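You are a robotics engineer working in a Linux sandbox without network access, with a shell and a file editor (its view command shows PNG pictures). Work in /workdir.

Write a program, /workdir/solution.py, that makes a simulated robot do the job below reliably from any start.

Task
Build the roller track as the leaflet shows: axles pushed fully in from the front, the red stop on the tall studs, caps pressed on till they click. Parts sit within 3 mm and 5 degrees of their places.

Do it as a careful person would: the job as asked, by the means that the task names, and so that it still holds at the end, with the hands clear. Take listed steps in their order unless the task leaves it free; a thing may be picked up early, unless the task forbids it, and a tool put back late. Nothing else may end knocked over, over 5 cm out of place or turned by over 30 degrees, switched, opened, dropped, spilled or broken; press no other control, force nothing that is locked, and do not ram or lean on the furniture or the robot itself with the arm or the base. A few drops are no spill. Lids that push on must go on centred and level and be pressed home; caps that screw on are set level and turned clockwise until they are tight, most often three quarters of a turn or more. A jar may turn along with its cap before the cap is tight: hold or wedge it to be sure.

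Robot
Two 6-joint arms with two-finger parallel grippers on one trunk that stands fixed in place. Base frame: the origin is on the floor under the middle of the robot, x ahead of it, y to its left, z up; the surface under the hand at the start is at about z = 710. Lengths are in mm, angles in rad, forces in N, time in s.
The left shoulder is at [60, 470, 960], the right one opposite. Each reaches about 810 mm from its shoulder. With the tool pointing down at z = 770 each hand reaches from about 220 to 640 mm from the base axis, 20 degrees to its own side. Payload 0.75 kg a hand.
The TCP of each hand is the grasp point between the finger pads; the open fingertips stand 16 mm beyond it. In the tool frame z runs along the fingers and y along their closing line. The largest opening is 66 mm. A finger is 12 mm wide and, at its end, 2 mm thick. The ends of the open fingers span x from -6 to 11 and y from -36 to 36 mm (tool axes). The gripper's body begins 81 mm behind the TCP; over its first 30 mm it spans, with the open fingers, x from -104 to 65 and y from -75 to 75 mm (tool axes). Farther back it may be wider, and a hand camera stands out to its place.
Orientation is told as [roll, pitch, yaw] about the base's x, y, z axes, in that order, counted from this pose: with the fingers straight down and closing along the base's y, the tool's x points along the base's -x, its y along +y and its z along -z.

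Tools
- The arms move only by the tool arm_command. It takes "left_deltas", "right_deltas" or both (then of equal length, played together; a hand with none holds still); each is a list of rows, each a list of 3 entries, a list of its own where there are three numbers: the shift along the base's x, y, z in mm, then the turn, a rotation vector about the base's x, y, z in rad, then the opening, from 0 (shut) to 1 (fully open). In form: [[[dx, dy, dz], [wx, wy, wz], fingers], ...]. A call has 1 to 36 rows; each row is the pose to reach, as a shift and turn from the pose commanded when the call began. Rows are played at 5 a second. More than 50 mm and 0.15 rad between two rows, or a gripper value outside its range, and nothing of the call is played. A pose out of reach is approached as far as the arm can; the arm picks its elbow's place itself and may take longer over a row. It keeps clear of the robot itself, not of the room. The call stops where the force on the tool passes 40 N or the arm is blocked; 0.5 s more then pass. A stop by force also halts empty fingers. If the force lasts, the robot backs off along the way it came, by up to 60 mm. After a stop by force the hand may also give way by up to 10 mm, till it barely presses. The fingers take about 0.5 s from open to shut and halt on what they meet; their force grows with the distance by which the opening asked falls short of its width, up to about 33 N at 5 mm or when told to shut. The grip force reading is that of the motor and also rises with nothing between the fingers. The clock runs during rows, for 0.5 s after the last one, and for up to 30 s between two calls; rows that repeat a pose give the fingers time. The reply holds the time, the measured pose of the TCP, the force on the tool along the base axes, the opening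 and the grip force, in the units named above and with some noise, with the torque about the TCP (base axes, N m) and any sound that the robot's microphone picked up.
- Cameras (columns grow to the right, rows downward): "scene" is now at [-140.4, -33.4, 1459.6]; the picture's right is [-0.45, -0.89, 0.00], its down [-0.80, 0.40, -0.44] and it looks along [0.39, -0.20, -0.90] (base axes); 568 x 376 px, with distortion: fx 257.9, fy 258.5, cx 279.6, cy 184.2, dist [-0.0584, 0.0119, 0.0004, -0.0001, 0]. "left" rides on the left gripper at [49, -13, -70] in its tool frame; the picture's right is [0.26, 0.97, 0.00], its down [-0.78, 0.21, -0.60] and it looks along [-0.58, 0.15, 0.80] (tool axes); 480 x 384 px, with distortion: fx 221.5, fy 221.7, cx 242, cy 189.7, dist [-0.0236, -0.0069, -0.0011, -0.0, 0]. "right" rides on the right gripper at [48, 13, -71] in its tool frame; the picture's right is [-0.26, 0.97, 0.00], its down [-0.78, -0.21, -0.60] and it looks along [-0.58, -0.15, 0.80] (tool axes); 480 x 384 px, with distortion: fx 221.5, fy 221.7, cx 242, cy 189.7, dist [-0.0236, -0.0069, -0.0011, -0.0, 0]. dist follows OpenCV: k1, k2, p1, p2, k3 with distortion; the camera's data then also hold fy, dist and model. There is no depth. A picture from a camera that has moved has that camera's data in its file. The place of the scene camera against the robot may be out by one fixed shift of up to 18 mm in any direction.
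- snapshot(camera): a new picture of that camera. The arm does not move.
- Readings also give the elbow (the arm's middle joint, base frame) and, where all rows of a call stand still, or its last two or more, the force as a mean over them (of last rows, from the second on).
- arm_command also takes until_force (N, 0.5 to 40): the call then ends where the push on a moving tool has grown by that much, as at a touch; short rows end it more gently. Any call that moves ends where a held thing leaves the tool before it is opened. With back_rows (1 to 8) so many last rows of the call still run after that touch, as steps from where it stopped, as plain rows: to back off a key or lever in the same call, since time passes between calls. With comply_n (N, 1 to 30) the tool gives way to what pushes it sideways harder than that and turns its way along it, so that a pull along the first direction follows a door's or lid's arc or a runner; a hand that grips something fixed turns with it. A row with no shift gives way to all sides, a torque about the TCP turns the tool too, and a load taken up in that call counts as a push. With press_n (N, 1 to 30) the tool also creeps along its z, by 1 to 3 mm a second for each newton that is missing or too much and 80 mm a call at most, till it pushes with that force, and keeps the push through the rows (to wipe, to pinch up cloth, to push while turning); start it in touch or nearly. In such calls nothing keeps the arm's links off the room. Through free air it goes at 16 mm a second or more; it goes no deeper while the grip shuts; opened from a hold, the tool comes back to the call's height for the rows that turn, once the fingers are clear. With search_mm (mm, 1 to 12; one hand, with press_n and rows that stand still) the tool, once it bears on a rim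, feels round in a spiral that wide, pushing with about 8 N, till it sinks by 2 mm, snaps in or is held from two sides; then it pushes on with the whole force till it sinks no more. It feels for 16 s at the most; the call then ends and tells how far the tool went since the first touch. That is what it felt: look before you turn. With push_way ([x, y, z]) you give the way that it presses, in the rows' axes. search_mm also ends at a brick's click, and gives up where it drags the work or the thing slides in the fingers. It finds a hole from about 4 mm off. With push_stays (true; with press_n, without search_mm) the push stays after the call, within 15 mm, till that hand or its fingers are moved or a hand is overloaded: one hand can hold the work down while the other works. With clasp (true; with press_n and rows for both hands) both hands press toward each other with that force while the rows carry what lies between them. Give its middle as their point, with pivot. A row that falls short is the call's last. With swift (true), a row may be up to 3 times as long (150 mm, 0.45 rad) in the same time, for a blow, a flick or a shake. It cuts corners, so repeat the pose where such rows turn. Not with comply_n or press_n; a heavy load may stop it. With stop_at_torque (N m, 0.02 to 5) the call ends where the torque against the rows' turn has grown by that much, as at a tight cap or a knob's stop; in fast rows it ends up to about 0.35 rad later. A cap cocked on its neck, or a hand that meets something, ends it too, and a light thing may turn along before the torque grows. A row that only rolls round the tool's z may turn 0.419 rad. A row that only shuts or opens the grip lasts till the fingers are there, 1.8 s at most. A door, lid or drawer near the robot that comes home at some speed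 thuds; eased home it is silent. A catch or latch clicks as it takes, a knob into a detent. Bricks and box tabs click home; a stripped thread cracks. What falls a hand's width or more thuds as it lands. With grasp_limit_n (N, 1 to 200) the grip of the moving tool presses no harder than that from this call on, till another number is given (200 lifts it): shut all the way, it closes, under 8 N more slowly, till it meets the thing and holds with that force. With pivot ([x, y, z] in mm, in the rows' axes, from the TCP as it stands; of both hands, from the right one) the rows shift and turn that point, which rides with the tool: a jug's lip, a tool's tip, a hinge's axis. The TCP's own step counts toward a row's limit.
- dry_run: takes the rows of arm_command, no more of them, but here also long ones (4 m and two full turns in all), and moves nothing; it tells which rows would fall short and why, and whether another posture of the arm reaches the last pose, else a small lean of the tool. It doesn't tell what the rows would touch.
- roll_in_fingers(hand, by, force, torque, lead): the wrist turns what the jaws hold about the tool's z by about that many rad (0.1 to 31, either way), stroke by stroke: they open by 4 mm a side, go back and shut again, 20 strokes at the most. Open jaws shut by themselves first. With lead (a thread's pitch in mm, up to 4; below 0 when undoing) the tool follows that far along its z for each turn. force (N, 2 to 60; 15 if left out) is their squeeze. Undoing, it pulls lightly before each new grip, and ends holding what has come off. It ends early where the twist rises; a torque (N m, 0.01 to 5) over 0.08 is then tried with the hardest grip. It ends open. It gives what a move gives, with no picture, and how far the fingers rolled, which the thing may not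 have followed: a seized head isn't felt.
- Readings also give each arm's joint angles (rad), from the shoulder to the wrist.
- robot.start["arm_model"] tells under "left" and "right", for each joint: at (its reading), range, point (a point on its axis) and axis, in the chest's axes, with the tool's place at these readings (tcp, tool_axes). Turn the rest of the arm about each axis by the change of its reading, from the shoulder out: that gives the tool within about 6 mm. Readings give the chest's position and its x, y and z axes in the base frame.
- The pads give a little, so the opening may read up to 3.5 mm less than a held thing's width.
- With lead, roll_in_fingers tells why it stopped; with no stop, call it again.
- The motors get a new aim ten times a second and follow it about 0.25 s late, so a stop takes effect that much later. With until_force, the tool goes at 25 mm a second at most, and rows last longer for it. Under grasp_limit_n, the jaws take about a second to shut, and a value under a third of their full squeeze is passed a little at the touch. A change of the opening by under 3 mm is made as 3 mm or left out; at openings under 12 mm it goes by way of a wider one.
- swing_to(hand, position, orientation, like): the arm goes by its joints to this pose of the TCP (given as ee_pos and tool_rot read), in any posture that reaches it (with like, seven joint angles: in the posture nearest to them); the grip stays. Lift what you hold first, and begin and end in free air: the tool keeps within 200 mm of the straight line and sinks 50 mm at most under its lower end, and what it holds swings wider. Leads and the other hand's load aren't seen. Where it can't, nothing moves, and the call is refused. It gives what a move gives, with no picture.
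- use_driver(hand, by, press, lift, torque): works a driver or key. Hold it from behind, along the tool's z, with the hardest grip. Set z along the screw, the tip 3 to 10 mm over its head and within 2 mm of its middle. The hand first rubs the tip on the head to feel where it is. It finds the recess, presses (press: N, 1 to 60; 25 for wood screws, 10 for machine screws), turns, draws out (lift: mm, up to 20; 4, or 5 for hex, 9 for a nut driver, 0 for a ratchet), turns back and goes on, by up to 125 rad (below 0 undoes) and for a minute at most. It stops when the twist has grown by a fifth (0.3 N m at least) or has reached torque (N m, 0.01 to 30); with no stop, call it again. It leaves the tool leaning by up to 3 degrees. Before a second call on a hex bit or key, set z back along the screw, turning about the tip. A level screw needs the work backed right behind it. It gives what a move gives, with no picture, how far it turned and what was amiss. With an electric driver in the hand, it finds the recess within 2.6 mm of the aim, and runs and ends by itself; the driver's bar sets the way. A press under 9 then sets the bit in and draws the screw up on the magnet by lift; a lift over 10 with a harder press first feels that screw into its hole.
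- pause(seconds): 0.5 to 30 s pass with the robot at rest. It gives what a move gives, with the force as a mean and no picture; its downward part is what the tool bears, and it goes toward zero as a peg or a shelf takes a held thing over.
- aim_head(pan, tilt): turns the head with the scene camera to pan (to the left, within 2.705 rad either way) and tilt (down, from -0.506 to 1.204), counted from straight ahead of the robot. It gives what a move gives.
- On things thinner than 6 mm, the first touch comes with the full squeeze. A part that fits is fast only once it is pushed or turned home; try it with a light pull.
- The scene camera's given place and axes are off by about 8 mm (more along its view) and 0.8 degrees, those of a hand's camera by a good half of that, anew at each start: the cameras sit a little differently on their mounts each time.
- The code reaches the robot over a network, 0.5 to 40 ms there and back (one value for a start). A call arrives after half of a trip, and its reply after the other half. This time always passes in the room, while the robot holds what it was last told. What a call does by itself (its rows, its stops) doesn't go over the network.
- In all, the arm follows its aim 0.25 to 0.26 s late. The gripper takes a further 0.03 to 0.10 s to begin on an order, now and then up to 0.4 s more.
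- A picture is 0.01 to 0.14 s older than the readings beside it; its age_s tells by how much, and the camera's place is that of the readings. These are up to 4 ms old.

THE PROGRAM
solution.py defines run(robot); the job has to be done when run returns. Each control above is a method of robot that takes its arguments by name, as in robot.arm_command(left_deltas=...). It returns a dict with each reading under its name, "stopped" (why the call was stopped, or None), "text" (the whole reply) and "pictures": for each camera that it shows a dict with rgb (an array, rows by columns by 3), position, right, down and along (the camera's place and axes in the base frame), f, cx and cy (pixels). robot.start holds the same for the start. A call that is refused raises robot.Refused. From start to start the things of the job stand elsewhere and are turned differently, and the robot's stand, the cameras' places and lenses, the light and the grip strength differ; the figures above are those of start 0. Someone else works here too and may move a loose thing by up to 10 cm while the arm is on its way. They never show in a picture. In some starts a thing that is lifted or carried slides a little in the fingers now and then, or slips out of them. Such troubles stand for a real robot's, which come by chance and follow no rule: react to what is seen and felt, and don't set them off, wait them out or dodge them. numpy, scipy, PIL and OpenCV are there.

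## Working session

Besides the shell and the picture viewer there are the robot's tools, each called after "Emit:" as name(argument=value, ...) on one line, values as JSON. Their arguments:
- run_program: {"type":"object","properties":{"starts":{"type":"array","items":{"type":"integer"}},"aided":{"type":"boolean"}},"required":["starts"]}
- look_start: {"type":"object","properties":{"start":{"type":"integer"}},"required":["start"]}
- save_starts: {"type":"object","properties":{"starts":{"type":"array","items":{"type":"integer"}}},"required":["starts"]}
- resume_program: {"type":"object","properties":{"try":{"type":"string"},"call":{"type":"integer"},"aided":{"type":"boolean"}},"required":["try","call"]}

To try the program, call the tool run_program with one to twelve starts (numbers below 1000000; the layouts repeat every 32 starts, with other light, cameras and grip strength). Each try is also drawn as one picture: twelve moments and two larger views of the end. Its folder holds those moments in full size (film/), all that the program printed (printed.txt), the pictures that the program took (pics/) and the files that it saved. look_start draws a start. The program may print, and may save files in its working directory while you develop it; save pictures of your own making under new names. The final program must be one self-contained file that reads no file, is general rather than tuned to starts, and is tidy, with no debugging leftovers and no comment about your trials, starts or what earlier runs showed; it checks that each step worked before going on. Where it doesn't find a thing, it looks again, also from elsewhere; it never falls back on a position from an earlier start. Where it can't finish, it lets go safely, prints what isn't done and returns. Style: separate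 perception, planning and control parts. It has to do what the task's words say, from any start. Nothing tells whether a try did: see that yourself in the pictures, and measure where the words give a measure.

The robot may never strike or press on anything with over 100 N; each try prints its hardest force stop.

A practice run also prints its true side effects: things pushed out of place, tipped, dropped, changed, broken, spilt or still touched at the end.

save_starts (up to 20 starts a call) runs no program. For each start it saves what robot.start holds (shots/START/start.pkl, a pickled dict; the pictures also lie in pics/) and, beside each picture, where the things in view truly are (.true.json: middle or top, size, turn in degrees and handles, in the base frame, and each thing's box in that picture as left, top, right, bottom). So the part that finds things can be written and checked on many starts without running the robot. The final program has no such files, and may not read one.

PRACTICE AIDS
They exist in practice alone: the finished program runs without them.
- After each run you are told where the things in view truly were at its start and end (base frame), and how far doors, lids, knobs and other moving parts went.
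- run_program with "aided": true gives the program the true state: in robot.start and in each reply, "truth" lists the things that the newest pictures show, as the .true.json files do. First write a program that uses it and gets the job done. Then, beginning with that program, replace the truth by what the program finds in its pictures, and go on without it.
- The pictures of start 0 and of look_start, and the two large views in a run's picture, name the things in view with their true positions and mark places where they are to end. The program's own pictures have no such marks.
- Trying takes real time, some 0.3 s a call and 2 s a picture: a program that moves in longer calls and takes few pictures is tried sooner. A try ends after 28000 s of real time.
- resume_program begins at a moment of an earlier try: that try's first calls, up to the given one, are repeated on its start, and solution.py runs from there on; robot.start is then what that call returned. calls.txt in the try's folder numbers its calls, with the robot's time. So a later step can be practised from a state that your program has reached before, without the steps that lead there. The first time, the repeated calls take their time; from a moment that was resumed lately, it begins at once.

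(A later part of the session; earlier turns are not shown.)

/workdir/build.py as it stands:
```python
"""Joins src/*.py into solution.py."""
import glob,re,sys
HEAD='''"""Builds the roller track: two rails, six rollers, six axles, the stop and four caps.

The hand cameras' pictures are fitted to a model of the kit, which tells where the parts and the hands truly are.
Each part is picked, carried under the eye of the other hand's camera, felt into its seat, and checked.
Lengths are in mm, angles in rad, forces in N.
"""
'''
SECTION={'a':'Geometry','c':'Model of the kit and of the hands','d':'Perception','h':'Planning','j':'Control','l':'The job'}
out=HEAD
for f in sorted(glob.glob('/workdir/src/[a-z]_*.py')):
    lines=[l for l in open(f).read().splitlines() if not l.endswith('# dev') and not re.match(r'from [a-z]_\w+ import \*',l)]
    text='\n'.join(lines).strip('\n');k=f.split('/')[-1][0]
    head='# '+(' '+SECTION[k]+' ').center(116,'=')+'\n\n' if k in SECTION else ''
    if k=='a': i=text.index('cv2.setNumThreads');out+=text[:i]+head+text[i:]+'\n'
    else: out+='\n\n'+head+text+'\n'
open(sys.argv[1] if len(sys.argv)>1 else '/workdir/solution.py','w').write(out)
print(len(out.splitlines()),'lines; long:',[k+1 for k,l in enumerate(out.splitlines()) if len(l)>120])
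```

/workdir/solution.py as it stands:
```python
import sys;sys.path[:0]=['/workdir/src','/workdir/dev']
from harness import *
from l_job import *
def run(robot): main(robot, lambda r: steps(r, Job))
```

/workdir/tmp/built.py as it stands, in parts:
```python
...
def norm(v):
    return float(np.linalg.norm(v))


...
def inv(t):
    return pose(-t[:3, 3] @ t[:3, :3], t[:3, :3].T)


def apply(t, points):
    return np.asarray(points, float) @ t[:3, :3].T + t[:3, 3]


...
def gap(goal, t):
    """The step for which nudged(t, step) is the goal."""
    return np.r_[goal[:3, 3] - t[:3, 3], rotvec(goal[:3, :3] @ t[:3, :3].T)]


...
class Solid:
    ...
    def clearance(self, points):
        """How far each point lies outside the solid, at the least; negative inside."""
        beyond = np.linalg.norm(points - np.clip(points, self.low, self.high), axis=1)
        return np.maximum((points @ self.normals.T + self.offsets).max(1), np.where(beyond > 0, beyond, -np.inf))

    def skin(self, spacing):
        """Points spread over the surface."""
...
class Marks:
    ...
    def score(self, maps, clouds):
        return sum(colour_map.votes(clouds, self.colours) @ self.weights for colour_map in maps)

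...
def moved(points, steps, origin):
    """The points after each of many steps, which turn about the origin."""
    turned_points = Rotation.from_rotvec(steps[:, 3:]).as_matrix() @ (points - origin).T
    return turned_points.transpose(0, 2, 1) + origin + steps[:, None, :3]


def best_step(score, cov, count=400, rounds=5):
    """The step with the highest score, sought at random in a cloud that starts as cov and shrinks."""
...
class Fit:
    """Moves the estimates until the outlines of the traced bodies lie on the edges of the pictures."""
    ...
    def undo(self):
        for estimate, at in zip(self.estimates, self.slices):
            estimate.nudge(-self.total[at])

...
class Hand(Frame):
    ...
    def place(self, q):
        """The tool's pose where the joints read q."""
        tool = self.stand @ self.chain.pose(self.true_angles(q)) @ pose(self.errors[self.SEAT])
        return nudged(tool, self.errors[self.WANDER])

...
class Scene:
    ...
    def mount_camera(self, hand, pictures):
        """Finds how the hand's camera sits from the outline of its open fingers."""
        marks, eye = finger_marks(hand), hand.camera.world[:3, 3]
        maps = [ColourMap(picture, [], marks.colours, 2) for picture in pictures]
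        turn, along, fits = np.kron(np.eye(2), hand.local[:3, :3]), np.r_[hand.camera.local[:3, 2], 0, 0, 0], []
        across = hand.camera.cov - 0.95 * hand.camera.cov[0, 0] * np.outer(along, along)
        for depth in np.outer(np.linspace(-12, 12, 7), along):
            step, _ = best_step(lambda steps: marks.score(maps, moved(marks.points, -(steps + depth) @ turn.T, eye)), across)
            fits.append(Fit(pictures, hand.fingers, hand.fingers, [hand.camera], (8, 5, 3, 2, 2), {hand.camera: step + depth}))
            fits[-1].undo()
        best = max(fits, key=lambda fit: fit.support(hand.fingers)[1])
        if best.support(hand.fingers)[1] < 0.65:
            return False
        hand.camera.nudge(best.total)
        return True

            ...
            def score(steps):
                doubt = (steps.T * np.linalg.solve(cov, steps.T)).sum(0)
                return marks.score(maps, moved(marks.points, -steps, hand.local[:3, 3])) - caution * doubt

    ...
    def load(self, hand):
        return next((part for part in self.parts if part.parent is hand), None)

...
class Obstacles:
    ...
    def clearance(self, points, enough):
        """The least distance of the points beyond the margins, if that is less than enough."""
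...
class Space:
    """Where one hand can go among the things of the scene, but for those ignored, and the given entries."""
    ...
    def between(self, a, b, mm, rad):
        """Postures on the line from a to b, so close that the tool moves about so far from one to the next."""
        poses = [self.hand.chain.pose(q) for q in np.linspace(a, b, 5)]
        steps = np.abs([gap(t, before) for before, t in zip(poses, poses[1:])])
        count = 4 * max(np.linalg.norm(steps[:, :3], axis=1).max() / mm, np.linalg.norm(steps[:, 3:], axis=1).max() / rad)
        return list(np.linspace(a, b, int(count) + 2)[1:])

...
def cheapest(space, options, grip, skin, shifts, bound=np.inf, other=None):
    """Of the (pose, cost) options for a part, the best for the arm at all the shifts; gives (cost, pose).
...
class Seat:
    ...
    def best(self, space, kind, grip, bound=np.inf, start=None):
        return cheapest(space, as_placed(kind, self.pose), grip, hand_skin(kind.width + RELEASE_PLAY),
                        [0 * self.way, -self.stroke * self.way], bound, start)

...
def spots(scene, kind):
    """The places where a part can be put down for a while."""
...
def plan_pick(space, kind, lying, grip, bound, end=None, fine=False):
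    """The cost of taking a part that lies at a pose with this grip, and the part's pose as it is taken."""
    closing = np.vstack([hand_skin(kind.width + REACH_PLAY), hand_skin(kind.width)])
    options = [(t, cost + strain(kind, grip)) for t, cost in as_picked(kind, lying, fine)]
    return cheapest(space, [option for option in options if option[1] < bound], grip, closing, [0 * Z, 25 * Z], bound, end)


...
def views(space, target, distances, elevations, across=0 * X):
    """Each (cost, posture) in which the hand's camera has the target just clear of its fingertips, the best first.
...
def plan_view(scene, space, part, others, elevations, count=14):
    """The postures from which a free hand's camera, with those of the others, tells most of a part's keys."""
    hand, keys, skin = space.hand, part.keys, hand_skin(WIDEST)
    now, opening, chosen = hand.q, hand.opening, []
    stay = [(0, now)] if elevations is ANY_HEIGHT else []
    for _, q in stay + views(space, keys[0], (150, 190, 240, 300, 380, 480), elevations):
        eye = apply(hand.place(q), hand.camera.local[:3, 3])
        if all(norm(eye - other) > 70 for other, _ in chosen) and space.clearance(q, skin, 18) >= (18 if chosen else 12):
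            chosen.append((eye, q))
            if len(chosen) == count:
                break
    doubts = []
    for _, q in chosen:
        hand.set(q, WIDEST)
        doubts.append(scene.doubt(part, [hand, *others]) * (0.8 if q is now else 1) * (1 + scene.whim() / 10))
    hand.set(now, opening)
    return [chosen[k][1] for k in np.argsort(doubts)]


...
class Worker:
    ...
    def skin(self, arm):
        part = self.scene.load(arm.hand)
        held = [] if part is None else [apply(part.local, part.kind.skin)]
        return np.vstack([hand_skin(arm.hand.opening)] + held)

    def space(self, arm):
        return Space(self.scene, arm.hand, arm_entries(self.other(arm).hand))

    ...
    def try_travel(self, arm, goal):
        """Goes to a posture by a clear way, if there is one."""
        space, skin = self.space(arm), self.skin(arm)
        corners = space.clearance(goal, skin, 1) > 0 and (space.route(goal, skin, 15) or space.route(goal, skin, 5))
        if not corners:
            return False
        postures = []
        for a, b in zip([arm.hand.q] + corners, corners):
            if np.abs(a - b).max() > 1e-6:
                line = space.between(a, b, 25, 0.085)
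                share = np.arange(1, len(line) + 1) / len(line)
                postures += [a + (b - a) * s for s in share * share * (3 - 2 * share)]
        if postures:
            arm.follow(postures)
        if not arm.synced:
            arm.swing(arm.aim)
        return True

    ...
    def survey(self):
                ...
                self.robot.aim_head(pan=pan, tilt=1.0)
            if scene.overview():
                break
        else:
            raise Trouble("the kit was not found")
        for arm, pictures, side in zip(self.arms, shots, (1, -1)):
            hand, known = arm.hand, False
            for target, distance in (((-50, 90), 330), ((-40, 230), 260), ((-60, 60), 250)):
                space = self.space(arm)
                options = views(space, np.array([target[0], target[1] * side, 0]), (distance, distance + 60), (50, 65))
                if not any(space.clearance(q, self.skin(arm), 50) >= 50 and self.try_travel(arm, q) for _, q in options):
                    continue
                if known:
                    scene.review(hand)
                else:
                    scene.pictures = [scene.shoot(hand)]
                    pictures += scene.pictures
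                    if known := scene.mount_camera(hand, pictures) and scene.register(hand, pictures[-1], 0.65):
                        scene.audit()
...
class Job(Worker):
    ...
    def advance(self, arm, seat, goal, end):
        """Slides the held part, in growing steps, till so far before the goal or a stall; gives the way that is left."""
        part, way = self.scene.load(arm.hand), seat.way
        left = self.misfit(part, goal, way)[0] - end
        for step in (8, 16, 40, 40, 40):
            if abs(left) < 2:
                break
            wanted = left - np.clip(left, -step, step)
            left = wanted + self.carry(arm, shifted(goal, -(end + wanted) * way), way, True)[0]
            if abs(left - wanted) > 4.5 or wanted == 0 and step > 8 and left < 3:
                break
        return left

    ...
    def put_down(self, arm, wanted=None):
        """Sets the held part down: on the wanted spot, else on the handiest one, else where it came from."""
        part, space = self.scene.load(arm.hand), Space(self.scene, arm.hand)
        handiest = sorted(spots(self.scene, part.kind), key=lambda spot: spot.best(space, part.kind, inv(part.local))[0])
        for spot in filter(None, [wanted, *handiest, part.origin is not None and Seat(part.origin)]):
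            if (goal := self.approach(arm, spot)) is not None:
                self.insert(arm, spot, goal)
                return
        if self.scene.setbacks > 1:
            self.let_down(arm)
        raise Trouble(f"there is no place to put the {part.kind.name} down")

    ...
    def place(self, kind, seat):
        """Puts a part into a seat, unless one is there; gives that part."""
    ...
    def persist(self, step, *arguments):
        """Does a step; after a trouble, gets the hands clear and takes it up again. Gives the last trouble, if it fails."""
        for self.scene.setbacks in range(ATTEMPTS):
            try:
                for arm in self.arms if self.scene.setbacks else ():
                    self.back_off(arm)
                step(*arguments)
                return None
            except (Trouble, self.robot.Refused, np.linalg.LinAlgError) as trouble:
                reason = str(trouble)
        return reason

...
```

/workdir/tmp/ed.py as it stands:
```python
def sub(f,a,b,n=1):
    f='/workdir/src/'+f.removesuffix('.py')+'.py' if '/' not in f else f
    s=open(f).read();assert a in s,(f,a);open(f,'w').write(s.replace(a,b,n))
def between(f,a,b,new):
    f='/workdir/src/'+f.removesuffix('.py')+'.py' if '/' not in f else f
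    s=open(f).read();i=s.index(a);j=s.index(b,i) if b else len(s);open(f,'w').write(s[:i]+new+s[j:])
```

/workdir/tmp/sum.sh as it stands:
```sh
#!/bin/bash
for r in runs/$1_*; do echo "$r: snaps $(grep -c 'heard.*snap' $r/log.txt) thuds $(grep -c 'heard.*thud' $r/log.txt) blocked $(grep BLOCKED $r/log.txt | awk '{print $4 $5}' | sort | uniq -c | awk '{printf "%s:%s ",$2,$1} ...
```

```bash
cd /workdir; cat > tmp/e2.py <<'EOF'
from ed import *
between('g_scene', "        for depth in np.outer(np.linspace(-12, 12, 7), along):", "            fits[-1].undo()", '''        for depth in np.outer(np.linspace(-12, 12, 7), along):
            step, _ = best_step(lambda steps: marks.score(maps, moved(marks.points, -(steps + depth) @ turn.T, eye)),
                                across)
            first = {hand.camera: step + depth}
            fits.append(Fit(pictures, hand.fingers, hand.fingers, [hand.camera], (8, 5, 3, 2, 2), first))
''')
between('h_space', "        steps = np.abs([gap(t, before)", "        return list(np.linspace(a, b, int(count)", '''        steps = [gap(t, before) for before, t in zip(poses, poses[1:])]
        count = 4 * max(max(norm(step[:3]) / mm, norm(step[3:]) / rad) for step in steps)
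''')
sub('i_plan', '''    return cheapest(space, [option for option in options if option[1] < bound], grip, closing, [0 * Z, 25 * Z], bound, end)''',
'''    options = [option for option in options if option[1] < bound]
    return cheapest(space, options, grip, closing, [0 * Z, 25 * Z], bound, end)''')
sub('i_plan', '''        eye = apply(hand.place(q), hand.camera.local[:3, 3])
        if all(norm(eye - other) > 70 for other, _ in chosen) and space.clearance(q, skin, 18) >= (18 if chosen else 12):''',
'''        eye, needed = apply(hand.place(q), hand.camera.local[:3, 3]), 18 if chosen else 12
        if all(norm(eye - other) > 70 for other, _ in chosen) and space.clearance(q, skin, 18) >= needed:''')
sub('k_robot', '''                space = self.space(arm)
                options = views(space, np.array([target[0], target[1] * side, 0]), (distance, distance + 60), (50, 65))
                if not any(space.clearance(q, self.skin(arm), 50) >= 50 and self.try_travel(arm, q) for _, q in options):''',
'''                space, skin = self.space(arm), self.skin(arm)
                options = views(space, np.array([target[0], target[1] * side, 0]), (distance, distance + 60), (50, 65))
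                if not any(space.clearance(q, skin, 50) >= 50 and self.try_travel(arm, q) for _, q in options):''')
sub('l_job', "till so far before the goal or a stall; gives the way that is left.", "till so far before the goal or a stall; gives the way left.")
sub('l_job', '''        part, space = self.scene.load(arm.hand), Space(self.scene, arm.hand)
        handiest = sorted(spots(self.scene, part.kind), key=lambda spot: spot.best(space, part.kind, inv(part.local))[0])''',
'''        part, space = self.scene.load(arm.hand), Space(self.scene, arm.hand)
        grip = inv(part.local)
        handiest = sorted(spots(self.scene, part.kind), key=lambda spot: spot.best(space, part.kind, grip)[0])''')
sub('l_job', "Does a step; after a trouble, gets the hands clear and takes it up again. Gives the last trouble, if it fails.", "Does a step; after a trouble, gets the hands clear and takes it up again. Gives the reason if it fails.")
EOF
PYTHONPATH=$PYTHONPATH:tmp python3 tmp/e2.py && python3 build.py tmp/built.py; cat tmp/t8.py; grep NONE tmp/t8.out | head -30
```

```text
2459 lines; long: []
import sys;sys.path[:0]=['/workdir/dev']
from bench import *
rng=np.random.default_rng(1)
def free(s,p,t):
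    pts=apply(t,p.kind.skin)
    if np.any(np.abs(t[:2,3]-(-42,0))>(158,345)): return False
    sp=Obstacles([(so,b.world,0) for b in [s.kit]+[o for o in s.parts if o is not p] for so in b.solids if so is not BOARD and so.colour!='hole'])
    return sp.clearance(pts,3)>=3
for rep in range(12):
  for n in (19,9,3,10,5,12,7,0,1,17,14,2):
    job,c=layout(n,rep);s=job.scene
    for kind in (STOP,CAP,CAP):
        job,c=layout(n,rep);s=job.scene;build(job,14 if kind is STOP else 15)
        p=s.loose(kind)[rng.integers(len(s.loose(kind)))];t0=p.world
        while True:
            a,d=rng.uniform(0,6.3),rng.uniform(15,100);t=nudged(t0,np.r_[d*np.cos(a),d*np.sin(a),0,0,0,rng.uniform(-15,15)*DEG])
            if free(s,p,t): break
        p.local=t;seat=stop_seat() if kind is STOP else cap_seat(48,143.1)
        plan=plan_fetch(s,[p],seat);how='fetch'
        if not plan: plan=plan_rescue(s,[p]);how='rescue'
        print(n,c[:2].round(),kind.name,t[:2,3].round(),round(rotvec(t[:3,:3])[2]/DEG),how+' '+describe(plan[1]) if plan else 'NONE',flush=True)
19 [ 518. -104.] stop [79.  7.] -3 NONE
19 [ 518. -104.] cap [112. 110.] 9 NONE
3 [ 518. -206.] cap [ 70. 202.] -2 NONE
3 [ 518. -206.] cap [ 80. 150.] 9 NONE
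3 [ 518. -206.] cap [ 95. 150.] 4 NONE
19 [ 518. -104.] stop [87. 17.] 1 NONE
12 [ 468. -156.] cap [ 93. 130.] 11 NONE
9 [ 518. -156.] cap [110. 179.] 3 NONE
3 [ 518. -206.] cap [101. 237.] -6 NONE
19 [ 518. -104.] stop [82.  4.] 2 NONE
19 [ 518. -104.] cap [110. 130.] -10 NONE
5 [ 468. -106.] cap [ 74. 142.] -1 NONE
19 [ 518. -104.] stop [89. 30.] 14 NONE
19 [ 518. -104.] stop [ 86. -14.] 5 NONE
10 [468. -56.] stop [82. 66.] 3 NONE
19 [ 518. -104.] stop [103.  59.] -1 NONE
3 [ 518. -206.] cap [ 75. 159.] 13 NONE
19 [ 518. -104.] stop [91. 96.] -5 NONE
19 [ 518. -104.] stop [106.  61.] 11 NONE
9 [ 518. -156.] cap [ 98. 134.] 14 NONE
3 [ 518. -206.] cap [ 67. 253.] -1 NONE
```

```bash
cd /workdir; cat dev/bench.py | head -70
```

```text
"""Scene from the truth of a layout, for planning tests."""
from offline import *
class Still:
    def __init__(s,n): s.start=pickle.load(open('/workdir/shots/%d/start.pkl'%n,'rb'))
def layout(n,seed=None):
    d=json.load(open('/workdir/shots/%d/pics/000_scene.true.json'%n))['things']
    a=np.array([t['centre'] for t in d if 'axle' in t['name']]);c=np.r_[a[:,0].min()+114,a[:,1].max()+214.5,722]
    job=Job(Still(n));s=job.scene
    for arm in job.arms:
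        h=arm.hand;h.base=inv(pose(c))
        if seed is not None: h.errors=np.random.default_rng(seed+len(h.side)).multivariate_normal(h.errors,np.where(np.arange(27)[:,None]<6,0.05,0.7)*h.prior)
        h.set(job.rest_posture(arm),66)
    for t in d:
        for k in (RAIL,STOP):
            if k.name in t['name']: s.parts.append(Part(k,pose((np.array(t['centre'])-c)*(1,1,0),rot(Z*(t['yaw']%180-90)*DEG))@k.rest,spread(1,1)))
    s.parts+=[Part(ROLLER,t,spread(1,1)) for t in RUNNERS]+[Part(AXLE,t,spread(1,1)) for t in SADDLES]
    s.parts+=[Part(CAP,pose((x,y,8.5)),spread(1,1)) for x,y in ((80,176),(80,224),(80,272),(80,320))]
    return job,c
def describe(tr):
    if not tr.hand: return '--'
    z=tr.grip[:3,2];tool=tr.picked@tr.grip
    return '%s%.0f'%(tr.hand.side[0],tr.cost)
def build(job,upto):
    s=job.scene
    todo=[(RAIL,pose((x,0,33))) for x in (48,-48)]+[(ROLLER,pose((0,y,41.7))) for y in SLOTS]+[(AXLE,pose((-3.6,y,42))) for y in SLOTS]+[(STOP,pose((0,-STUD_Y,65),rot(Z*np.pi/2)))]
    for k,t in todo[:upto]: p=s.loose(k)[-1];p.local=t;p.built=True
def nearest(space,q,skin):
    pts=np.vstack([apply(space.hand.place(q),skin),forearm_skin(space.hand,q)]);best=(99,)
    for solid,to,m in space.obstacles.entries:
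        c=solid.clearance(apply(to,pts))-m;k=c.argmin()
        if c[k]<best[0]: best=(round(c[k],1),solid.colour,apply(inv(space.hand.place(q)),pts[k]).round(),pts[k].round())
    return best
```

```bash
cd /workdir; for r in runs/0[23]*_start*; do [ -f $r/log.txt ] && awk -v r=$r '/ fetch | forward /{if(w){print r, kind, "from", last, "to", $0; w=0}; last=$0} /TROUBLE 0 the .* (no longer|has moved)/{w=1;kind=$6}' $r/log.txt; done | sed 's/  */ /g; s/runs\///; s/ [0-9]* [0-9.]* \(fetch\|forward\)//g' | cut -c1-190 | awk '!s[$1 $2]++' | head -40
```

```text
023_start41 rail from 7.4 right [-111.9 -0.4 20.4] None to 10.2 right [-122.3 23.7 21.5] None
023_start51 rail from 7.9 right [-189.7 86.4 20.7] [-112. 0. 21.] to 12.7 right [-160.6 -0.1 20.5] None
024_start33 cap from 4.2 left [ 73.2 259.3 7.9] None to 5.0 left [ 96.3 313.3 11.5] None
024_start38 cap from 2.1 right [-134.6 120.5 8. ] None to 2.0 right [-169.4 47.1 11.5] None
030_start35 cap from 13.8 left [ 80.8 272.7 7.6] [-135. 120. 8.5] to 15.8 left [ 74.3 289.2 7.3] [-135. 120. 8.5]
030_start85 cap from 1.8 right [-136.1 120.2 7.8] None to 3.3 right [-180.9 38.3 16.2] None
030_start99 rail from 6.4 right [-112.4 0.1 20.8] None to 10.3 right [-205.1 2.9 18.5] [-112. 0. 21.]
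038_start200 cap from 9.7 right [ 80.4 224.4 7.8] None to 13.7 right [ 62.2 252.7 7.9] None
038_start213 cap from 17.0 left [ 65.8 209.1 7.6] None to 12.8 left [ 65.5 299.4 8.7] None
039_start233 cap from 0.3 right [-134.4 61. 7.9] None to 1.4 right [-134.9 61.4 8.7] None
039_start251 cap from 0.5 right [-133.9 119.1 8.4] None to 2.5 right [-152.5 50.6 8.9] None
```

Emit:
run_program(starts=[256,258,259,260,261,262,265,266,269,270,275,277])

```text
start 256: the program ran to its end; ended at 1323 s after 1098 calls; force stops 0; side effects: none; picture: runs/040_start256/film.png
truly, at the start (base frame, mm): blue side rail middle [308.0, -255.0, 743.0], turned -90.0 degrees; blue side rail middle [356.0, -255.0, 743.0], turned -90.0 degrees; orange roller middle [339.0, 61.0, 737.0], turned -90.0 degrees; headed axle middle [354.0, -470.0, 734.0], turned -90.0 degrees; orange roller middle [339.0, 3.0, 737.0], turned -90.0 degrees; headed axle middle [354.0, -520.0, 734.0], turned -90.0 degrees; orange roller middle [338.0, -55.0, 737.0], turned -90.0 degrees; headed axle middle [354.0, -570.0, 734.0], turned -90.0 degrees; orange roller middle [451.0, 61.0, 737.0], turned -90.0 degrees; headed axle middle [506.0, -470.0, 734.0], turned -90.0 degrees; orange roller middle [451.0, 3.0, 737.0], turned -90.0 degrees; headed axle middle [506.0, -520.0, 734.0], turned -90.0 degrees; orange roller middle [450.0, -55.0, 737.0], turned -90.0 degrees; headed axle middle [506.0, -570.0, 734.0], turned -90.0 degrees; red end stop middle [571.0, -255.0, 733.0], turned -90.0 degrees; yellow stud cap middle [549.0, 65.0, 730.0], turned -90.0 degrees
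truly, at the end (base frame, mm): blue side rail middle [421.0, -255.0, 755.0], turned -90.0 degrees; blue side rail middle [517.0, -255.0, 755.0], turned -90.0 degrees; orange roller middle [470.0, -234.0, 763.0], turned -90.0 degrees; headed axle middle [465.0, -150.0, 764.0], turned -90.0 degrees; orange roller middle [470.0, -318.0, 763.0], turned -90.0 degrees; headed axle middle [465.0, -192.0, 764.0], turned -90.0 degrees; orange roller middle [470.0, -360.0, 763.0], turned -90.0 degrees; headed axle middle [465.0, -234.0, 764.0], turned -90.0 degrees; orange roller middle [470.0, -150.0, 763.0], turned -90.0 degrees; headed axle middle [465.0, -360.0, 764.0], turned -90.0 degrees; orange roller middle [470.0, -192.0, 763.0], turned -90.0 degrees; headed axle middle [465.0, -318.0, 764.0], turned -90.0 degrees; orange roller middle [470.0, -276.0, 763.0], turned -90.0 degrees; headed axle middle [465.0, -276.0, 764.0], turned -90.0 degrees; red end stop middle [468.0, -399.0, 787.0], turned 180.0 degrees; yellow stud cap middle [421.0, -112.0, 785.0], turned -107.0 degrees

start 258: the program ran to its end; ended at 1354 s after 1066 calls; force stops 0; side effects: none; picture: runs/040_start258/film.png
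truly, at the start (base frame, mm): blue side rail middle [258.0, -255.0, 743.0], turned -90.0 degrees; blue side rail middle [306.0, -255.0, 743.0], turned -90.0 degrees; orange roller middle [289.0, 61.0, 737.0], turned -90.0 degrees; headed axle middle [304.0, -470.0, 734.0], turned -90.0 degrees; orange roller middle [289.0, 3.0, 737.0], turned -90.0 degrees; headed axle middle [304.0, -520.0, 734.0], turned -90.0 degrees; orange roller middle [288.0, -55.0, 737.0], turned -90.0 degrees; headed axle middle [304.0, -570.0, 734.0], turned -90.0 degrees; orange roller middle [401.0, 61.0, 737.0], turned -90.0 degrees; headed axle middle [456.0, -470.0, 734.0], turned -90.0 degrees; orange roller middle [401.0, 3.0, 737.0], turned -90.0 degrees; headed axle middle [456.0, -520.0, 734.0], turned -90.0 degrees; orange roller middle [400.0, -55.0, 737.0], turned -90.0 degrees; headed axle middle [456.0, -570.0, 734.0], turned -90.0 degrees; red end stop middle [521.0, -255.0, 733.0], turned -90.0 degrees; yellow stud cap middle [492.0, 81.0, 730.0], turned 31.0 degrees
truly, at the end (base frame, mm): blue side rail middle [371.0, -254.0, 755.0], turned -90.0 degrees; blue side rail middle [467.0, -255.0, 755.0], turned -90.0 degrees; orange roller middle [420.0, -233.0, 763.0], turned -90.0 degrees; headed axle middle [415.0, -275.0, 764.0], turned -90.0 degrees; orange roller middle [420.0, -317.0, 763.0], turned -90.0 degrees; headed axle middle [415.0, -191.0, 764.0], turned -90.0 degrees; orange roller middle [420.0, -360.0, 763.0], turned -90.0 degrees; headed axle middle [415.0, -317.0, 764.0], turned -90.0 degrees; orange roller middle [420.0, -149.0, 763.0], turned -90.0 degrees; headed axle middle [415.0, -149.0, 764.0], turned -90.0 degrees; orange roller middle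 [420.0, -191.0, 763.0], turned -90.0 degrees; headed axle middle [415.0, -233.0, 764.0], turned -90.0 degrees; orange roller middle [420.0, -275.0, 763.0], turned -90.0 degrees; headed axle middle [414.0, -360.0, 764.0], turned -90.0 degrees; red end stop middle [418.0, -398.0, 787.0], turned 180.0 degrees; yellow stud cap middle [371.0, -112.0, 785.0], turned -25.0 degrees

start 259: the program ran to its end; ended at 1747 s after 1381 calls; force stops 0; side effects: none; picture: runs/040_start259/film.png
truly, at the start (base frame, mm): blue side rail middle [358.0, -205.0, 743.0], turned -90.0 degrees; blue side rail middle [406.0, -205.0, 743.0], turned -90.0 degrees; orange roller middle [389.0, 111.0, 737.0], turned -90.0 degrees; headed axle middle [404.0, -420.0, 734.0], turned -90.0 degrees; orange roller middle [389.0, 53.0, 737.0], turned -90.0 degrees; headed axle middle [404.0, -470.0, 734.0], turned -90.0 degrees; orange roller middle [388.0, -5.0, 737.0], turned -90.0 degrees; headed axle middle [404.0, -520.0, 734.0], turned -90.0 degrees; orange roller middle [501.0, 111.0, 737.0], turned -90.0 degrees; headed axle middle [556.0, -420.0, 734.0], turned -90.0 degrees; orange roller middle [501.0, 53.0, 737.0], turned -90.0 degrees; headed axle middle [556.0, -470.0, 734.0], turned -90.0 degrees; orange roller middle [500.0, -5.0, 737.0], turned -90.0 degrees; headed axle middle [556.0, -520.0, 734.0], turned -90.0 degrees; red end stop middle [621.0, -205.0, 733.0], turned -90.0 degrees; yellow stud cap middle [599.0, 115.0, 730.0], turned -90.0 degrees
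truly, at the end (base frame, mm): blue side rail middle [567.0, -205.0, 755.0], turned -90.0 degrees; blue side rail middle [471.0, -204.0, 755.0], turned -90.0 degrees; orange roller middle [520.0, -225.0, 763.0], turned -90.0 degrees; headed axle middle [515.0, -100.0, 764.0], turned -90.0 degrees; orange roller middle [520.0, -268.0, 763.0], turned -90.0 degrees; headed axle middle [515.0, -268.0, 764.0], turned -90.0 degrees; orange roller middle [520.0, -310.0, 763.0], turned -90.0 degrees; headed axle middle [515.0, -310.0, 764.0], turned -90.0 degrees; orange roller middle [520.0, -184.0, 763.0], turned -90.0 degrees; headed axle middle [515.0, -141.0, 764.0], turned -90.0 degrees; orange roller middle [520.0, -141.0, 763.0], turned -90.0 degrees; headed axle middle [515.0, -184.0, 764.0], turned -90.0 degrees; orange roller middle [520.0, -100.0, 763.0], turned -90.0 degrees; headed axle middle [515.0, -225.0, 764.0], turned -90.0 degrees; red end stop middle [518.0, -348.0, 787.0], turned -179.0 degrees; yellow stud cap middle [471.0, -348.0, 807.0], turned -178.0 degrees

start 260: the program ran to its end; ended at 1312 s after 1111 calls; force stops 0; side effects: none; picture: runs/040_start260/film.png
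truly, at the start (base frame, mm): blue side rail middle [309.0, -255.0, 743.0], turned -90.0 degrees; blue side rail middle [357.0, -255.0, 743.0], turned -90.0 degrees; orange roller middle [339.0, 61.0, 737.0], turned -90.0 degrees; headed axle middle [354.0, -469.0, 734.0], turned -90.0 degrees; orange roller middle [339.0, 3.0, 737.0], turned -90.0 degrees; headed axle middle [354.0, -519.0, 734.0], turned -90.0 degrees; orange roller middle [339.0, -55.0, 737.0], turned -90.0 degrees; headed axle middle [354.0, -569.0, 734.0], turned -90.0 degrees; orange roller middle [451.0, 61.0, 737.0], turned -90.0 degrees; headed axle middle [506.0, -469.0, 734.0], turned -90.0 degrees; orange roller middle [451.0, 3.0, 737.0], turned -90.0 degrees; headed axle middle [506.0, -519.0, 734.0], turned -90.0 degrees; orange roller middle [451.0, -55.0, 737.0], turned -90.0 degrees; headed axle middle [506.0, -569.0, 734.0], turned -90.0 degrees; red end stop middle [564.0, -268.0, 733.0], turned 100.0 degrees; yellow stud cap middle [549.0, 65.0, 730.0], turned -90.0 degrees
truly, at the end (base frame, mm): blue side rail middle [517.0, -254.0, 755.0], turned -90.0 degrees; blue side rail middle [421.0, -255.0, 755.0], turned -90.0 degrees; orange roller middle [470.0, -233.0, 763.0], turned -90.0 degrees; headed axle middle [465.0, -191.0, 764.0], turned -90.0 degrees; orange roller middle [470.0, -318.0, 763.0], turned -90.0 degrees; headed axle middle [465.0, -149.0, 764.0], turned -90.0 degrees; orange roller middle [470.0, -360.0, 763.0], turned -90.0 degrees; headed axle middle [465.0, -233.0, 764.0], turned -90.0 degrees; orange roller middle [470.0, -149.0, 763.0], turned -90.0 degrees; headed axle middle [465.0, -360.0, 764.0], turned -90.0 degrees; orange roller middle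 [470.0, -191.0, 763.0], turned -90.0 degrees; headed axle middle [465.0, -318.0, 764.0], turned -90.0 degrees; orange roller middle [470.0, -275.0, 763.0], turned -90.0 degrees; headed axle middle [465.0, -275.0, 764.0], turned -90.0 degrees; red end stop middle [469.0, -398.0, 787.0], turned 0.0 degrees; yellow stud cap middle [421.0, -112.0, 785.0], turned -136.0 degrees

start 261: the program ran to its end; ended at 1524 s after 1243 calls; force stops 0; side effects: none; picture: runs/040_start261/film.png
truly, at the start (base frame, mm): blue side rail middle [309.0, -105.0, 743.0], turned -90.0 degrees; blue side rail middle [357.0, -105.0, 743.0], turned -90.0 degrees; orange roller middle [339.0, 211.0, 737.0], turned -90.0 degrees; headed axle middle [354.0, -319.0, 734.0], turned -90.0 degrees; orange roller middle [339.0, 153.0, 737.0], turned -90.0 degrees; headed axle middle [354.0, -369.0, 734.0], turned -90.0 degrees; orange roller middle [339.0, 95.0, 737.0], turned -90.0 degrees; headed axle middle [354.0, -419.0, 734.0], turned -90.0 degrees; orange roller middle [451.0, 211.0, 737.0], turned -90.0 degrees; headed axle middle [506.0, -319.0, 734.0], turned -90.0 degrees; orange roller middle [451.0, 153.0, 737.0], turned -90.0 degrees; headed axle middle [506.0, -369.0, 734.0], turned -90.0 degrees; orange roller middle [451.0, 95.0, 737.0], turned -90.0 degrees; headed axle middle [506.0, -419.0, 734.0], turned -90.0 degrees; red end stop middle [562.0, -120.0, 733.0], turned 92.0 degrees; yellow stud cap middle [540.0, 203.0, 730.0], turned -17.0 degrees
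truly, at the end (base frame, mm): blue side rail middle [421.0, -104.0, 755.0], turned -90.0 degrees; blue side rail middle [517.0, -105.0, 755.0], turned -90.0 degrees; orange roller middle [470.0, -167.0, 763.0], turned -90.0 degrees; headed axle middle [465.0, -42.0, 764.0], turned -90.0 degrees; orange roller middle [470.0, -42.0, 763.0], turned -90.0 degrees; headed axle middle [465.0, -83.0, 764.0], turned -90.0 degrees; orange roller middle [470.0, -210.0, 763.0], turned -90.0 degrees; headed axle middle [465.0, 0.0, 764.0], turned -90.0 degrees; orange roller middle [470.0, -125.0, 763.0], turned -90.0 degrees; headed axle middle [465.0, -125.0, 764.0], turned -90.0 degrees; orange roller middle [470.0, -83.0, 763.0], turned -90.0 degrees; headed axle middle [465.0, -167.0, 764.0], turned -90.0 degrees; orange roller middle [470.0, 0.0, 763.0], turned -90.0 degrees; headed axle middle [465.0, -210.0, 764.0], turned -90.0 degrees; red end stop middle [468.0, -248.0, 787.0], turned 0.0 degrees; yellow stud cap middle [517.0, -248.0, 807.0], turned -83.0 degrees

start 262: the program ran to its end; ended at 1408 s after 1157 calls; force stops 0; side effects: none; picture: runs/040_start262/film.png
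truly, at the start (base frame, mm): blue side rail middle [284.0, -132.0, 743.0], turned 89.0 degrees; blue side rail middle [357.0, -105.0, 743.0], turned -90.0 degrees; orange roller middle [339.0, 211.0, 737.0], turned -90.0 degrees; headed axle middle [354.0, -319.0, 734.0], turned -90.0 degrees; orange roller middle [339.0, 153.0, 737.0], turned -90.0 degrees; headed axle middle [354.0, -369.0, 734.0], turned -90.0 degrees; orange roller middle [339.0, 95.0, 737.0], turned -90.0 degrees; headed axle middle [354.0, -419.0, 734.0], turned -90.0 degrees; orange roller middle [451.0, 211.0, 737.0], turned -90.0 degrees; headed axle middle [506.0, -319.0, 734.0], turned -90.0 degrees; orange roller middle [451.0, 153.0, 737.0], turned -90.0 degrees; headed axle middle [506.0, -369.0, 734.0], turned -90.0 degrees; orange roller middle [451.0, 95.0, 737.0], turned -90.0 degrees; headed axle middle [506.0, -419.0, 734.0], turned -90.0 degrees; red end stop middle [572.0, -105.0, 733.0], turned -90.0 degrees; yellow stud cap middle [549.0, 215.0, 730.0], turned -90.0 degrees
truly, at the end (base frame, mm): blue side rail middle [421.0, -104.0, 755.0], turned 90.0 degrees; blue side rail middle [517.0, -104.0, 755.0], turned -90.0 degrees; orange roller middle [470.0, -41.0, 763.0], turned -90.0 degrees; headed axle middle [465.0, -83.0, 764.0], turned -90.0 degrees; orange roller middle [470.0, -167.0, 763.0], turned -90.0 degrees; headed axle middle [465.0, 0.0, 764.0], turned -90.0 degrees; orange roller middle [470.0, -209.0, 763.0], turned -90.0 degrees; headed axle middle [465.0, -41.0, 764.0], turned -90.0 degrees; orange roller middle [470.0, -125.0, 763.0], turned -90.0 degrees; headed axle middle [465.0, -125.0, 764.0], turned -90.0 degrees; orange roller middle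 [470.0, -83.0, 763.0], turned -90.0 degrees; headed axle middle [464.0, -167.0, 764.0], turned -90.0 degrees; orange roller middle [470.0, 0.0, 763.0], turned -90.0 degrees; headed axle middle [464.0, -209.0, 764.0], turned -90.0 degrees; red end stop middle [469.0, -248.0, 787.0], turned -180.0 degrees; yellow stud cap middle [516.0, -248.0, 807.0], turned -153.0 degrees

start 265: the program ran to its end; ended at 1539 s after 1219 calls; force stops 0; side effects: none; picture: runs/040_start265/film.png
truly, at the start (base frame, mm): blue side rail middle [358.0, -155.0, 743.0], turned -90.0 degrees; blue side rail middle [406.0, -155.0, 743.0], turned -90.0 degrees; orange roller middle [389.0, 161.0, 737.0], turned -90.0 degrees; headed axle middle [404.0, -370.0, 734.0], turned -90.0 degrees; orange roller middle [389.0, 103.0, 737.0], turned -90.0 degrees; headed axle middle [404.0, -420.0, 734.0], turned -90.0 degrees; orange roller middle [389.0, 45.0, 737.0], turned -90.0 degrees; headed axle middle [404.0, -470.0, 734.0], turned -90.0 degrees; orange roller middle [501.0, 161.0, 737.0], turned -90.0 degrees; headed axle middle [556.0, -370.0, 734.0], turned -90.0 degrees; orange roller middle [501.0, 103.0, 737.0], turned -90.0 degrees; headed axle middle [556.0, -420.0, 734.0], turned -90.0 degrees; orange roller middle [501.0, 45.0, 737.0], turned -90.0 degrees; headed axle middle [556.0, -470.0, 734.0], turned -90.0 degrees; red end stop middle [621.0, -155.0, 733.0], turned -90.0 degrees; yellow stud cap middle [599.0, 165.0, 730.0], turned -90.0 degrees
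truly, at the end (base frame, mm): blue side rail middle [567.0, -155.0, 755.0], turned -90.0 degrees; blue side rail middle [471.0, -155.0, 755.0], turned -90.0 degrees; orange roller middle [520.0, -218.0, 763.0], turned -90.0 degrees; orange roller middle [520.0, -133.0, 763.0], turned -90.0 degrees; headed axle middle [515.0, -133.0, 764.0], turned -90.0 degrees; orange roller middle [520.0, -259.0, 763.0], turned -90.0 degrees; orange roller middle [520.0, -175.0, 763.0], turned -90.0 degrees; headed axle middle [515.0, -91.0, 764.0], turned -90.0 degrees; orange roller middle [520.0, -91.0, 763.0], turned -90.0 degrees; headed axle middle [515.0, -175.0, 764.0], turned -90.0 degrees; orange roller middle [520.0, -49.0, 763.0], turned -90.0 degrees; headed axle middle [514.0, -218.0, 764.0], turned -90.0 degrees; red end stop middle [518.0, -299.0, 787.0], turned -180.0 degrees; yellow stud cap middle [566.0, -298.0, 807.0], turned -165.0 degrees; yellow stud cap middle [470.0, -298.0, 807.0], turned -170.0 degrees; yellow stud cap middle [471.0, -12.0, 785.0], turned -122.0 degrees
truly, parts that move: packing carton front flap turns from -90 (shut) to 60 (open) degrees: 6 at the start, 6 to 6 on the way, 6 at the end; packing carton right flap turns from -90 (shut) to 60 (open) degrees: 5 at the start, 5 to 5 on the way, 5 at the end

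start 266: the program ran to its end; ended at 1503 s after 1186 calls; force stops 0; side effects: none; picture: runs/040_start266/film.png
truly, at the start (base frame, mm): blue side rail middle [309.0, -55.0, 743.0], turned -90.0 degrees; blue side rail middle [357.0, -55.0, 743.0], turned -90.0 degrees; orange roller middle [339.0, 261.0, 737.0], turned -90.0 degrees; headed axle middle [354.0, -269.0, 734.0], turned -90.0 degrees; orange roller middle [339.0, 203.0, 737.0], turned -90.0 degrees; headed axle middle [354.0, -319.0, 734.0], turned -90.0 degrees; orange roller middle [339.0, 145.0, 737.0], turned -90.0 degrees; headed axle middle [354.0, -369.0, 734.0], turned -90.0 degrees; orange roller middle [451.0, 261.0, 737.0], turned -90.0 degrees; headed axle middle [506.0, -269.0, 734.0], turned -90.0 degrees; orange roller middle [451.0, 203.0, 737.0], turned -90.0 degrees; headed axle middle [506.0, -319.0, 734.0], turned -90.0 degrees; orange roller middle [451.0, 145.0, 737.0], turned -90.0 degrees; headed axle middle [506.0, -369.0, 734.0], turned -90.0 degrees; red end stop middle [572.0, -55.0, 733.0], turned -90.0 degrees; yellow stud cap middle [549.0, 265.0, 730.0], turned -90.0 degrees
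truly, at the end (base frame, mm): blue side rail middle [517.0, -55.0, 755.0], turned -90.0 degrees; blue side rail middle [421.0, -54.0, 755.0], turned -90.0 degrees; orange roller middle [470.0, 8.0, 763.0], turned -90.0 degrees; headed axle middle [464.0, 8.0, 764.0], turned -90.0 degrees; orange roller middle [470.0, -33.0, 763.0], turned -90.0 degrees; headed axle middle [464.0, -33.0, 764.0], turned -90.0 degrees; orange roller middle [470.0, -160.0, 763.0], turned -90.0 degrees; headed axle middle [464.0, 50.0, 764.0], turned -90.0 degrees; orange roller middle [470.0, -75.0, 763.0], turned -90.0 degrees; headed axle middle [464.0, -75.0, 764.0], turned -90.0 degrees; orange roller middle [470.0, -118.0, 763.0], turned -90.0 degrees; headed axle middle [464.0, -118.0, 764.0], turned -90.0 degrees; orange roller middle [470.0, 50.0, 763.0], turned -90.0 degrees; headed axle middle [464.0, -160.0, 764.0], turned -90.0 degrees; red end stop middle [468.0, -199.0, 787.0], turned 180.0 degrees; yellow stud cap middle [517.0, -198.0, 807.0], turned -144.0 degrees

start 269: the program ran to its end; ended at 1611 s after 1310 calls; force stops 0; side effects: none; picture: runs/040_start269/film.png
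truly, at the start (base frame, mm): blue side rail middle [359.0, -205.0, 743.0], turned -90.0 degrees; blue side rail middle [407.0, -205.0, 743.0], turned -90.0 degrees; orange roller middle [389.0, 111.0, 737.0], turned -90.0 degrees; headed axle middle [404.0, -419.0, 734.0], turned -90.0 degrees; orange roller middle [389.0, 53.0, 737.0], turned -90.0 degrees; headed axle middle [404.0, -469.0, 734.0], turned -90.0 degrees; orange roller middle [389.0, -5.0, 737.0], turned -90.0 degrees; headed axle middle [404.0, -519.0, 734.0], turned -90.0 degrees; orange roller middle [501.0, 111.0, 737.0], turned -90.0 degrees; headed axle middle [556.0, -419.0, 734.0], turned -90.0 degrees; orange roller middle [501.0, 53.0, 737.0], turned -90.0 degrees; headed axle middle [556.0, -469.0, 734.0], turned -90.0 degrees; orange roller middle [501.0, -5.0, 737.0], turned -90.0 degrees; headed axle middle [556.0, -519.0, 734.0], turned -90.0 degrees; red end stop middle [622.0, -205.0, 733.0], turned -90.0 degrees; yellow stud cap middle [599.0, 115.0, 730.0], turned -90.0 degrees
truly, at the end (base frame, mm): blue side rail middle [567.0, -205.0, 755.0], turned -90.0 degrees; blue side rail middle [471.0, -204.0, 755.0], turned -90.0 degrees; orange roller middle [520.0, -226.0, 763.0], turned -90.0 degrees; headed axle middle [514.0, -309.0, 764.0], turned -91.0 degrees; orange roller middle [519.0, -268.0, 763.0], turned -90.0 degrees; headed axle middle [514.0, -267.0, 764.0], turned -90.0 degrees; orange roller middle [519.0, -309.0, 763.0], turned -90.0 degrees; headed axle middle [514.0, -226.0, 764.0], turned -90.0 degrees; orange roller middle [520.0, -184.0, 763.0], turned -90.0 degrees; headed axle middle [514.0, -183.0, 764.0], turned -90.0 degrees; orange roller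 middle [520.0, -142.0, 763.0], turned -90.0 degrees; headed axle middle [514.0, -141.0, 764.0], turned -90.0 degrees; orange roller middle [520.0, -100.0, 763.0], turned -90.0 degrees; headed axle middle [515.0, -100.0, 764.0], turned -90.0 degrees; red end stop middle [517.0, -348.0, 787.0], turned -180.0 degrees; yellow stud cap middle [470.0, -348.0, 807.0], turned -126.0 degrees

start 270: the program ran to its end; ended at 1292 s after 1063 calls; force stops 0; side effects: none; picture: runs/040_start270/film.png
truly, at the start (base frame, mm): blue side rail middle [259.0, -205.0, 743.0], turned -90.0 degrees; blue side rail middle [318.0, -229.0, 743.0], turned 94.0 degrees; orange roller middle [289.0, 111.0, 737.0], turned -90.0 degrees; headed axle middle [304.0, -419.0, 734.0], turned -90.0 degrees; orange roller middle [289.0, 53.0, 737.0], turned -90.0 degrees; headed axle middle [304.0, -469.0, 734.0], turned -90.0 degrees; orange roller middle [289.0, -5.0, 737.0], turned -90.0 degrees; headed axle middle [304.0, -519.0, 734.0], turned -90.0 degrees; orange roller middle [401.0, 111.0, 737.0], turned -90.0 degrees; headed axle middle [456.0, -419.0, 734.0], turned -90.0 degrees; orange roller middle [401.0, 53.0, 737.0], turned -90.0 degrees; headed axle middle [456.0, -469.0, 734.0], turned -90.0 degrees; orange roller middle [401.0, -5.0, 737.0], turned -90.0 degrees; headed axle middle [456.0, -519.0, 734.0], turned -90.0 degrees; red end stop middle [522.0, -205.0, 733.0], turned -90.0 degrees; yellow stud cap middle [499.0, 115.0, 730.0], turned -90.0 degrees
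truly, at the end (base frame, mm): blue side rail middle [371.0, -204.0, 755.0], turned -90.0 degrees; blue side rail middle [467.0, -205.0, 755.0], turned 90.0 degrees; orange roller middle [420.0, -141.0, 763.0], turned -90.0 degrees; headed axle middle [415.0, -226.0, 764.0], turned -90.0 degrees; orange roller middle [420.0, -267.0, 763.0], turned -90.0 degrees; headed axle middle [415.0, -99.0, 764.0], turned -90.0 degrees; orange roller middle [420.0, -310.0, 763.0], turned -90.0 degrees; headed axle middle [415.0, -184.0, 764.0], turned -90.0 degrees; orange roller middle [420.0, -99.0, 763.0], turned -90.0 degrees; headed axle middle [415.0, -267.0, 764.0], turned -90.0 degrees; orange roller middle [420.0, -184.0, 763.0], turned -90.0 degrees; headed axle middle [415.0, -141.0, 764.0], turned -90.0 degrees; orange roller middle [420.0, -226.0, 763.0], turned -90.0 degrees; headed axle middle [414.0, -310.0, 764.0], turned -90.0 degrees; red end stop middle [418.0, -348.0, 787.0], turned 180.0 degrees; yellow stud cap middle [467.0, -62.0, 785.0], turned -76.0 degrees

start 275: the program ran to its end; ended at 1549 s after 1251 calls; force stops 0; side effects: none; picture: runs/040_start275/film.png
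truly, at the start (base frame, mm): blue side rail middle [358.0, -105.0, 743.0], turned -90.0 degrees; blue side rail middle [317.0, -22.0, 743.0], turned 91.0 degrees; orange roller middle [389.0, 211.0, 737.0], turned -90.0 degrees; headed axle middle [404.0, -320.0, 734.0], turned -90.0 degrees; orange roller middle [389.0, 153.0, 737.0], turned -90.0 degrees; headed axle middle [404.0, -370.0, 734.0], turned -90.0 degrees; orange roller middle [389.0, 95.0, 737.0], turned -90.0 degrees; headed axle middle [404.0, -420.0, 734.0], turned -90.0 degrees; orange roller middle [501.0, 211.0, 737.0], turned -90.0 degrees; headed axle middle [556.0, -320.0, 734.0], turned -90.0 degrees; orange roller middle [501.0, 153.0, 737.0], turned -90.0 degrees; headed axle middle [556.0, -370.0, 734.0], turned -90.0 degrees; orange roller middle [501.0, 95.0, 737.0], turned -90.0 degrees; headed axle middle [556.0, -420.0, 734.0], turned -90.0 degrees; red end stop middle [621.0, -105.0, 733.0], turned -90.0 degrees; yellow stud cap middle [581.0, 230.0, 730.0], turned 175.0 degrees
truly, at the end (base frame, mm): blue side rail middle [471.0, -104.0, 755.0], turned -90.0 degrees; blue side rail middle [567.0, -106.0, 755.0], turned 90.0 degrees; orange roller middle [520.0, -84.0, 763.0], turned -91.0 degrees; headed axle middle [514.0, -42.0, 764.0], turned -91.0 degrees; orange roller middle [519.0, -168.0, 763.0], turned -91.0 degrees; headed axle middle [514.0, -84.0, 764.0], turned -91.0 degrees; orange roller middle [519.0, -210.0, 763.0], turned -91.0 degrees; headed axle middle [515.0, 0.0, 764.0], turned -91.0 degrees; orange roller middle [520.0, -126.0, 763.0], turned -91.0 degrees; headed axle middle [514.0, -126.0, 764.0], turned -91.0 degrees; orange roller middle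 [520.0, -42.0, 763.0], turned -91.0 degrees; headed axle middle [514.0, -210.0, 764.0], turned -91.0 degrees; orange roller middle [520.0, 0.0, 763.0], turned -91.0 degrees; headed axle middle [514.0, -168.0, 764.0], turned -91.0 degrees; red end stop middle [518.0, -249.0, 787.0], turned 180.0 degrees; yellow stud cap middle [566.0, -248.0, 807.0], turned 88.0 degrees

start 277: the program ran to its end; ended at 1688 s after 1349 calls; force stops 0; side effects: none; picture: runs/040_start277/film.png
truly, at the start (base frame, mm): blue side rail middle [359.0, -155.0, 743.0], turned -90.0 degrees; blue side rail middle [320.0, 58.0, 743.0], turned -92.0 degrees; orange roller middle [389.0, 161.0, 737.0], turned -90.0 degrees; headed axle middle [404.0, -369.0, 734.0], turned -90.0 degrees; orange roller middle [389.0, 103.0, 737.0], turned -90.0 degrees; headed axle middle [404.0, -419.0, 734.0], turned -90.0 degrees; orange roller middle [389.0, 45.0, 737.0], turned -90.0 degrees; headed axle middle [404.0, -469.0, 734.0], turned -90.0 degrees; orange roller middle [501.0, 161.0, 737.0], turned -90.0 degrees; headed axle middle [556.0, -369.0, 734.0], turned -90.0 degrees; orange roller middle [501.0, 103.0, 737.0], turned -90.0 degrees; headed axle middle [556.0, -419.0, 734.0], turned -90.0 degrees; orange roller middle [501.0, 45.0, 737.0], turned -90.0 degrees; headed axle middle [556.0, -469.0, 734.0], turned -90.0 degrees; red end stop middle [622.0, -155.0, 733.0], turned -90.0 degrees; yellow stud cap middle [599.0, 165.0, 730.0], turned -90.0 degrees
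truly, at the end (base frame, mm): blue side rail middle [567.0, -155.0, 755.0], turned -90.0 degrees; blue side rail middle [471.0, -154.0, 755.0], turned -90.0 degrees; orange roller middle [520.0, -218.0, 763.0], turned -91.0 degrees; headed axle middle [515.0, -50.0, 764.0], turned -90.0 degrees; orange roller middle [520.0, -134.0, 763.0], turned -91.0 degrees; headed axle middle [515.0, -176.0, 764.0], turned -91.0 degrees; orange roller middle [520.0, -260.0, 763.0], turned -91.0 degrees; orange roller middle [520.0, -176.0, 763.0], turned -91.0 degrees; headed axle middle [515.0, -92.0, 764.0], turned -90.0 degrees; orange roller middle [520.0, -92.0, 763.0], turned -90.0 degrees; headed axle middle [515.0, -134.0, 764.0], turned -91.0 degrees; orange roller middle [520.0, -50.0, 763.0], turned -90.0 degrees; headed axle middle [515.0, -218.0, 764.0], turned -91.0 degrees; red end stop middle [518.0, -298.0, 787.0], turned 180.0 degrees; yellow stud cap middle [567.0, -298.0, 807.0], turned 175.0 degrees; yellow stud cap middle [471.0, -298.0, 807.0], turned -132.0 degrees
```

```bash
cd /workdir; bash tmp/sum.sh 040
```

```text
runs/040_start256: snaps 4 thuds 0 blocked axle104:1 cap6.2:1  final -3.7 -3.8 0.0 0.1 0.1 -0.1 
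runs/040_start258: snaps 4 thuds 0 blocked axle8:5 cap6.2:1  final -3.3 -3.0 0.1 0.2 0.0 -2.2 
runs/040_start259: snaps 4 thuds 0 blocked axle104:8  final 2.0 -0.4 -0.2 -0.0 0.2 0.1 
 904 1163.7 TROUBLE 0 the axle would not go in
runs/040_start260: snaps 4 thuds 0 blocked axle104:3 cap6.2:1  final 0.2 0.2 -0.1 -0.2 -0.6 -2.6 
 853 1013.6 STOPPED arm_command stopped in row 17 (right hand): the held thing left the tool; the commanded po
 853 1013.6 TROUBLE 0 the stop slipped out of the fingers
runs/040_start261: snaps 4 thuds 0 blocked axle8:2 cap6.2:1 roller28.3:2  final 0.8 -3.4 0.3 0.3 0.4 0.1 
runs/040_start262: snaps 4 thuds 0 blocked  final -3.5 -3.1 -3.4 0.1 0.3 0.2 
runs/040_start265: snaps 4 thuds 0 blocked cap6.2:1  final 0.4 -0.1 -0.2 0.1 -0.0 -0.1 
runs/040_start266: snaps 4 thuds 0 blocked  final -1.8 0.9 -2.4 -2.2 0.1 0.2 
 963 1210.5 TROUBLE 0 the cap is no longer where it was
runs/040_start269: snaps 4 thuds 0 blocked axle104:2 rail74.2:3  final -0.1 -0.2 -0.3 -0.1 -2.6 -0.3 
runs/040_start270: snaps 4 thuds 0 blocked axle104:1 roller28.3:1  final -3.6 -3.9 -0.2 -0.2 -0.2 -0.3 
runs/040_start275: snaps 4 thuds 0 blocked axle8:1 roller28.3:1  final -3.7 0.4 0.6 0.3 0.3 0.4 
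runs/040_start277: snaps 4 thuds 0 blocked axle104:2 axle8:2 cap6.2:2 roller28.3:2  final 0.2 -3.7 0.0 0.1 0.1 -0.1 
 312  353.1 TROUBLE 0 a place is out of reach
```

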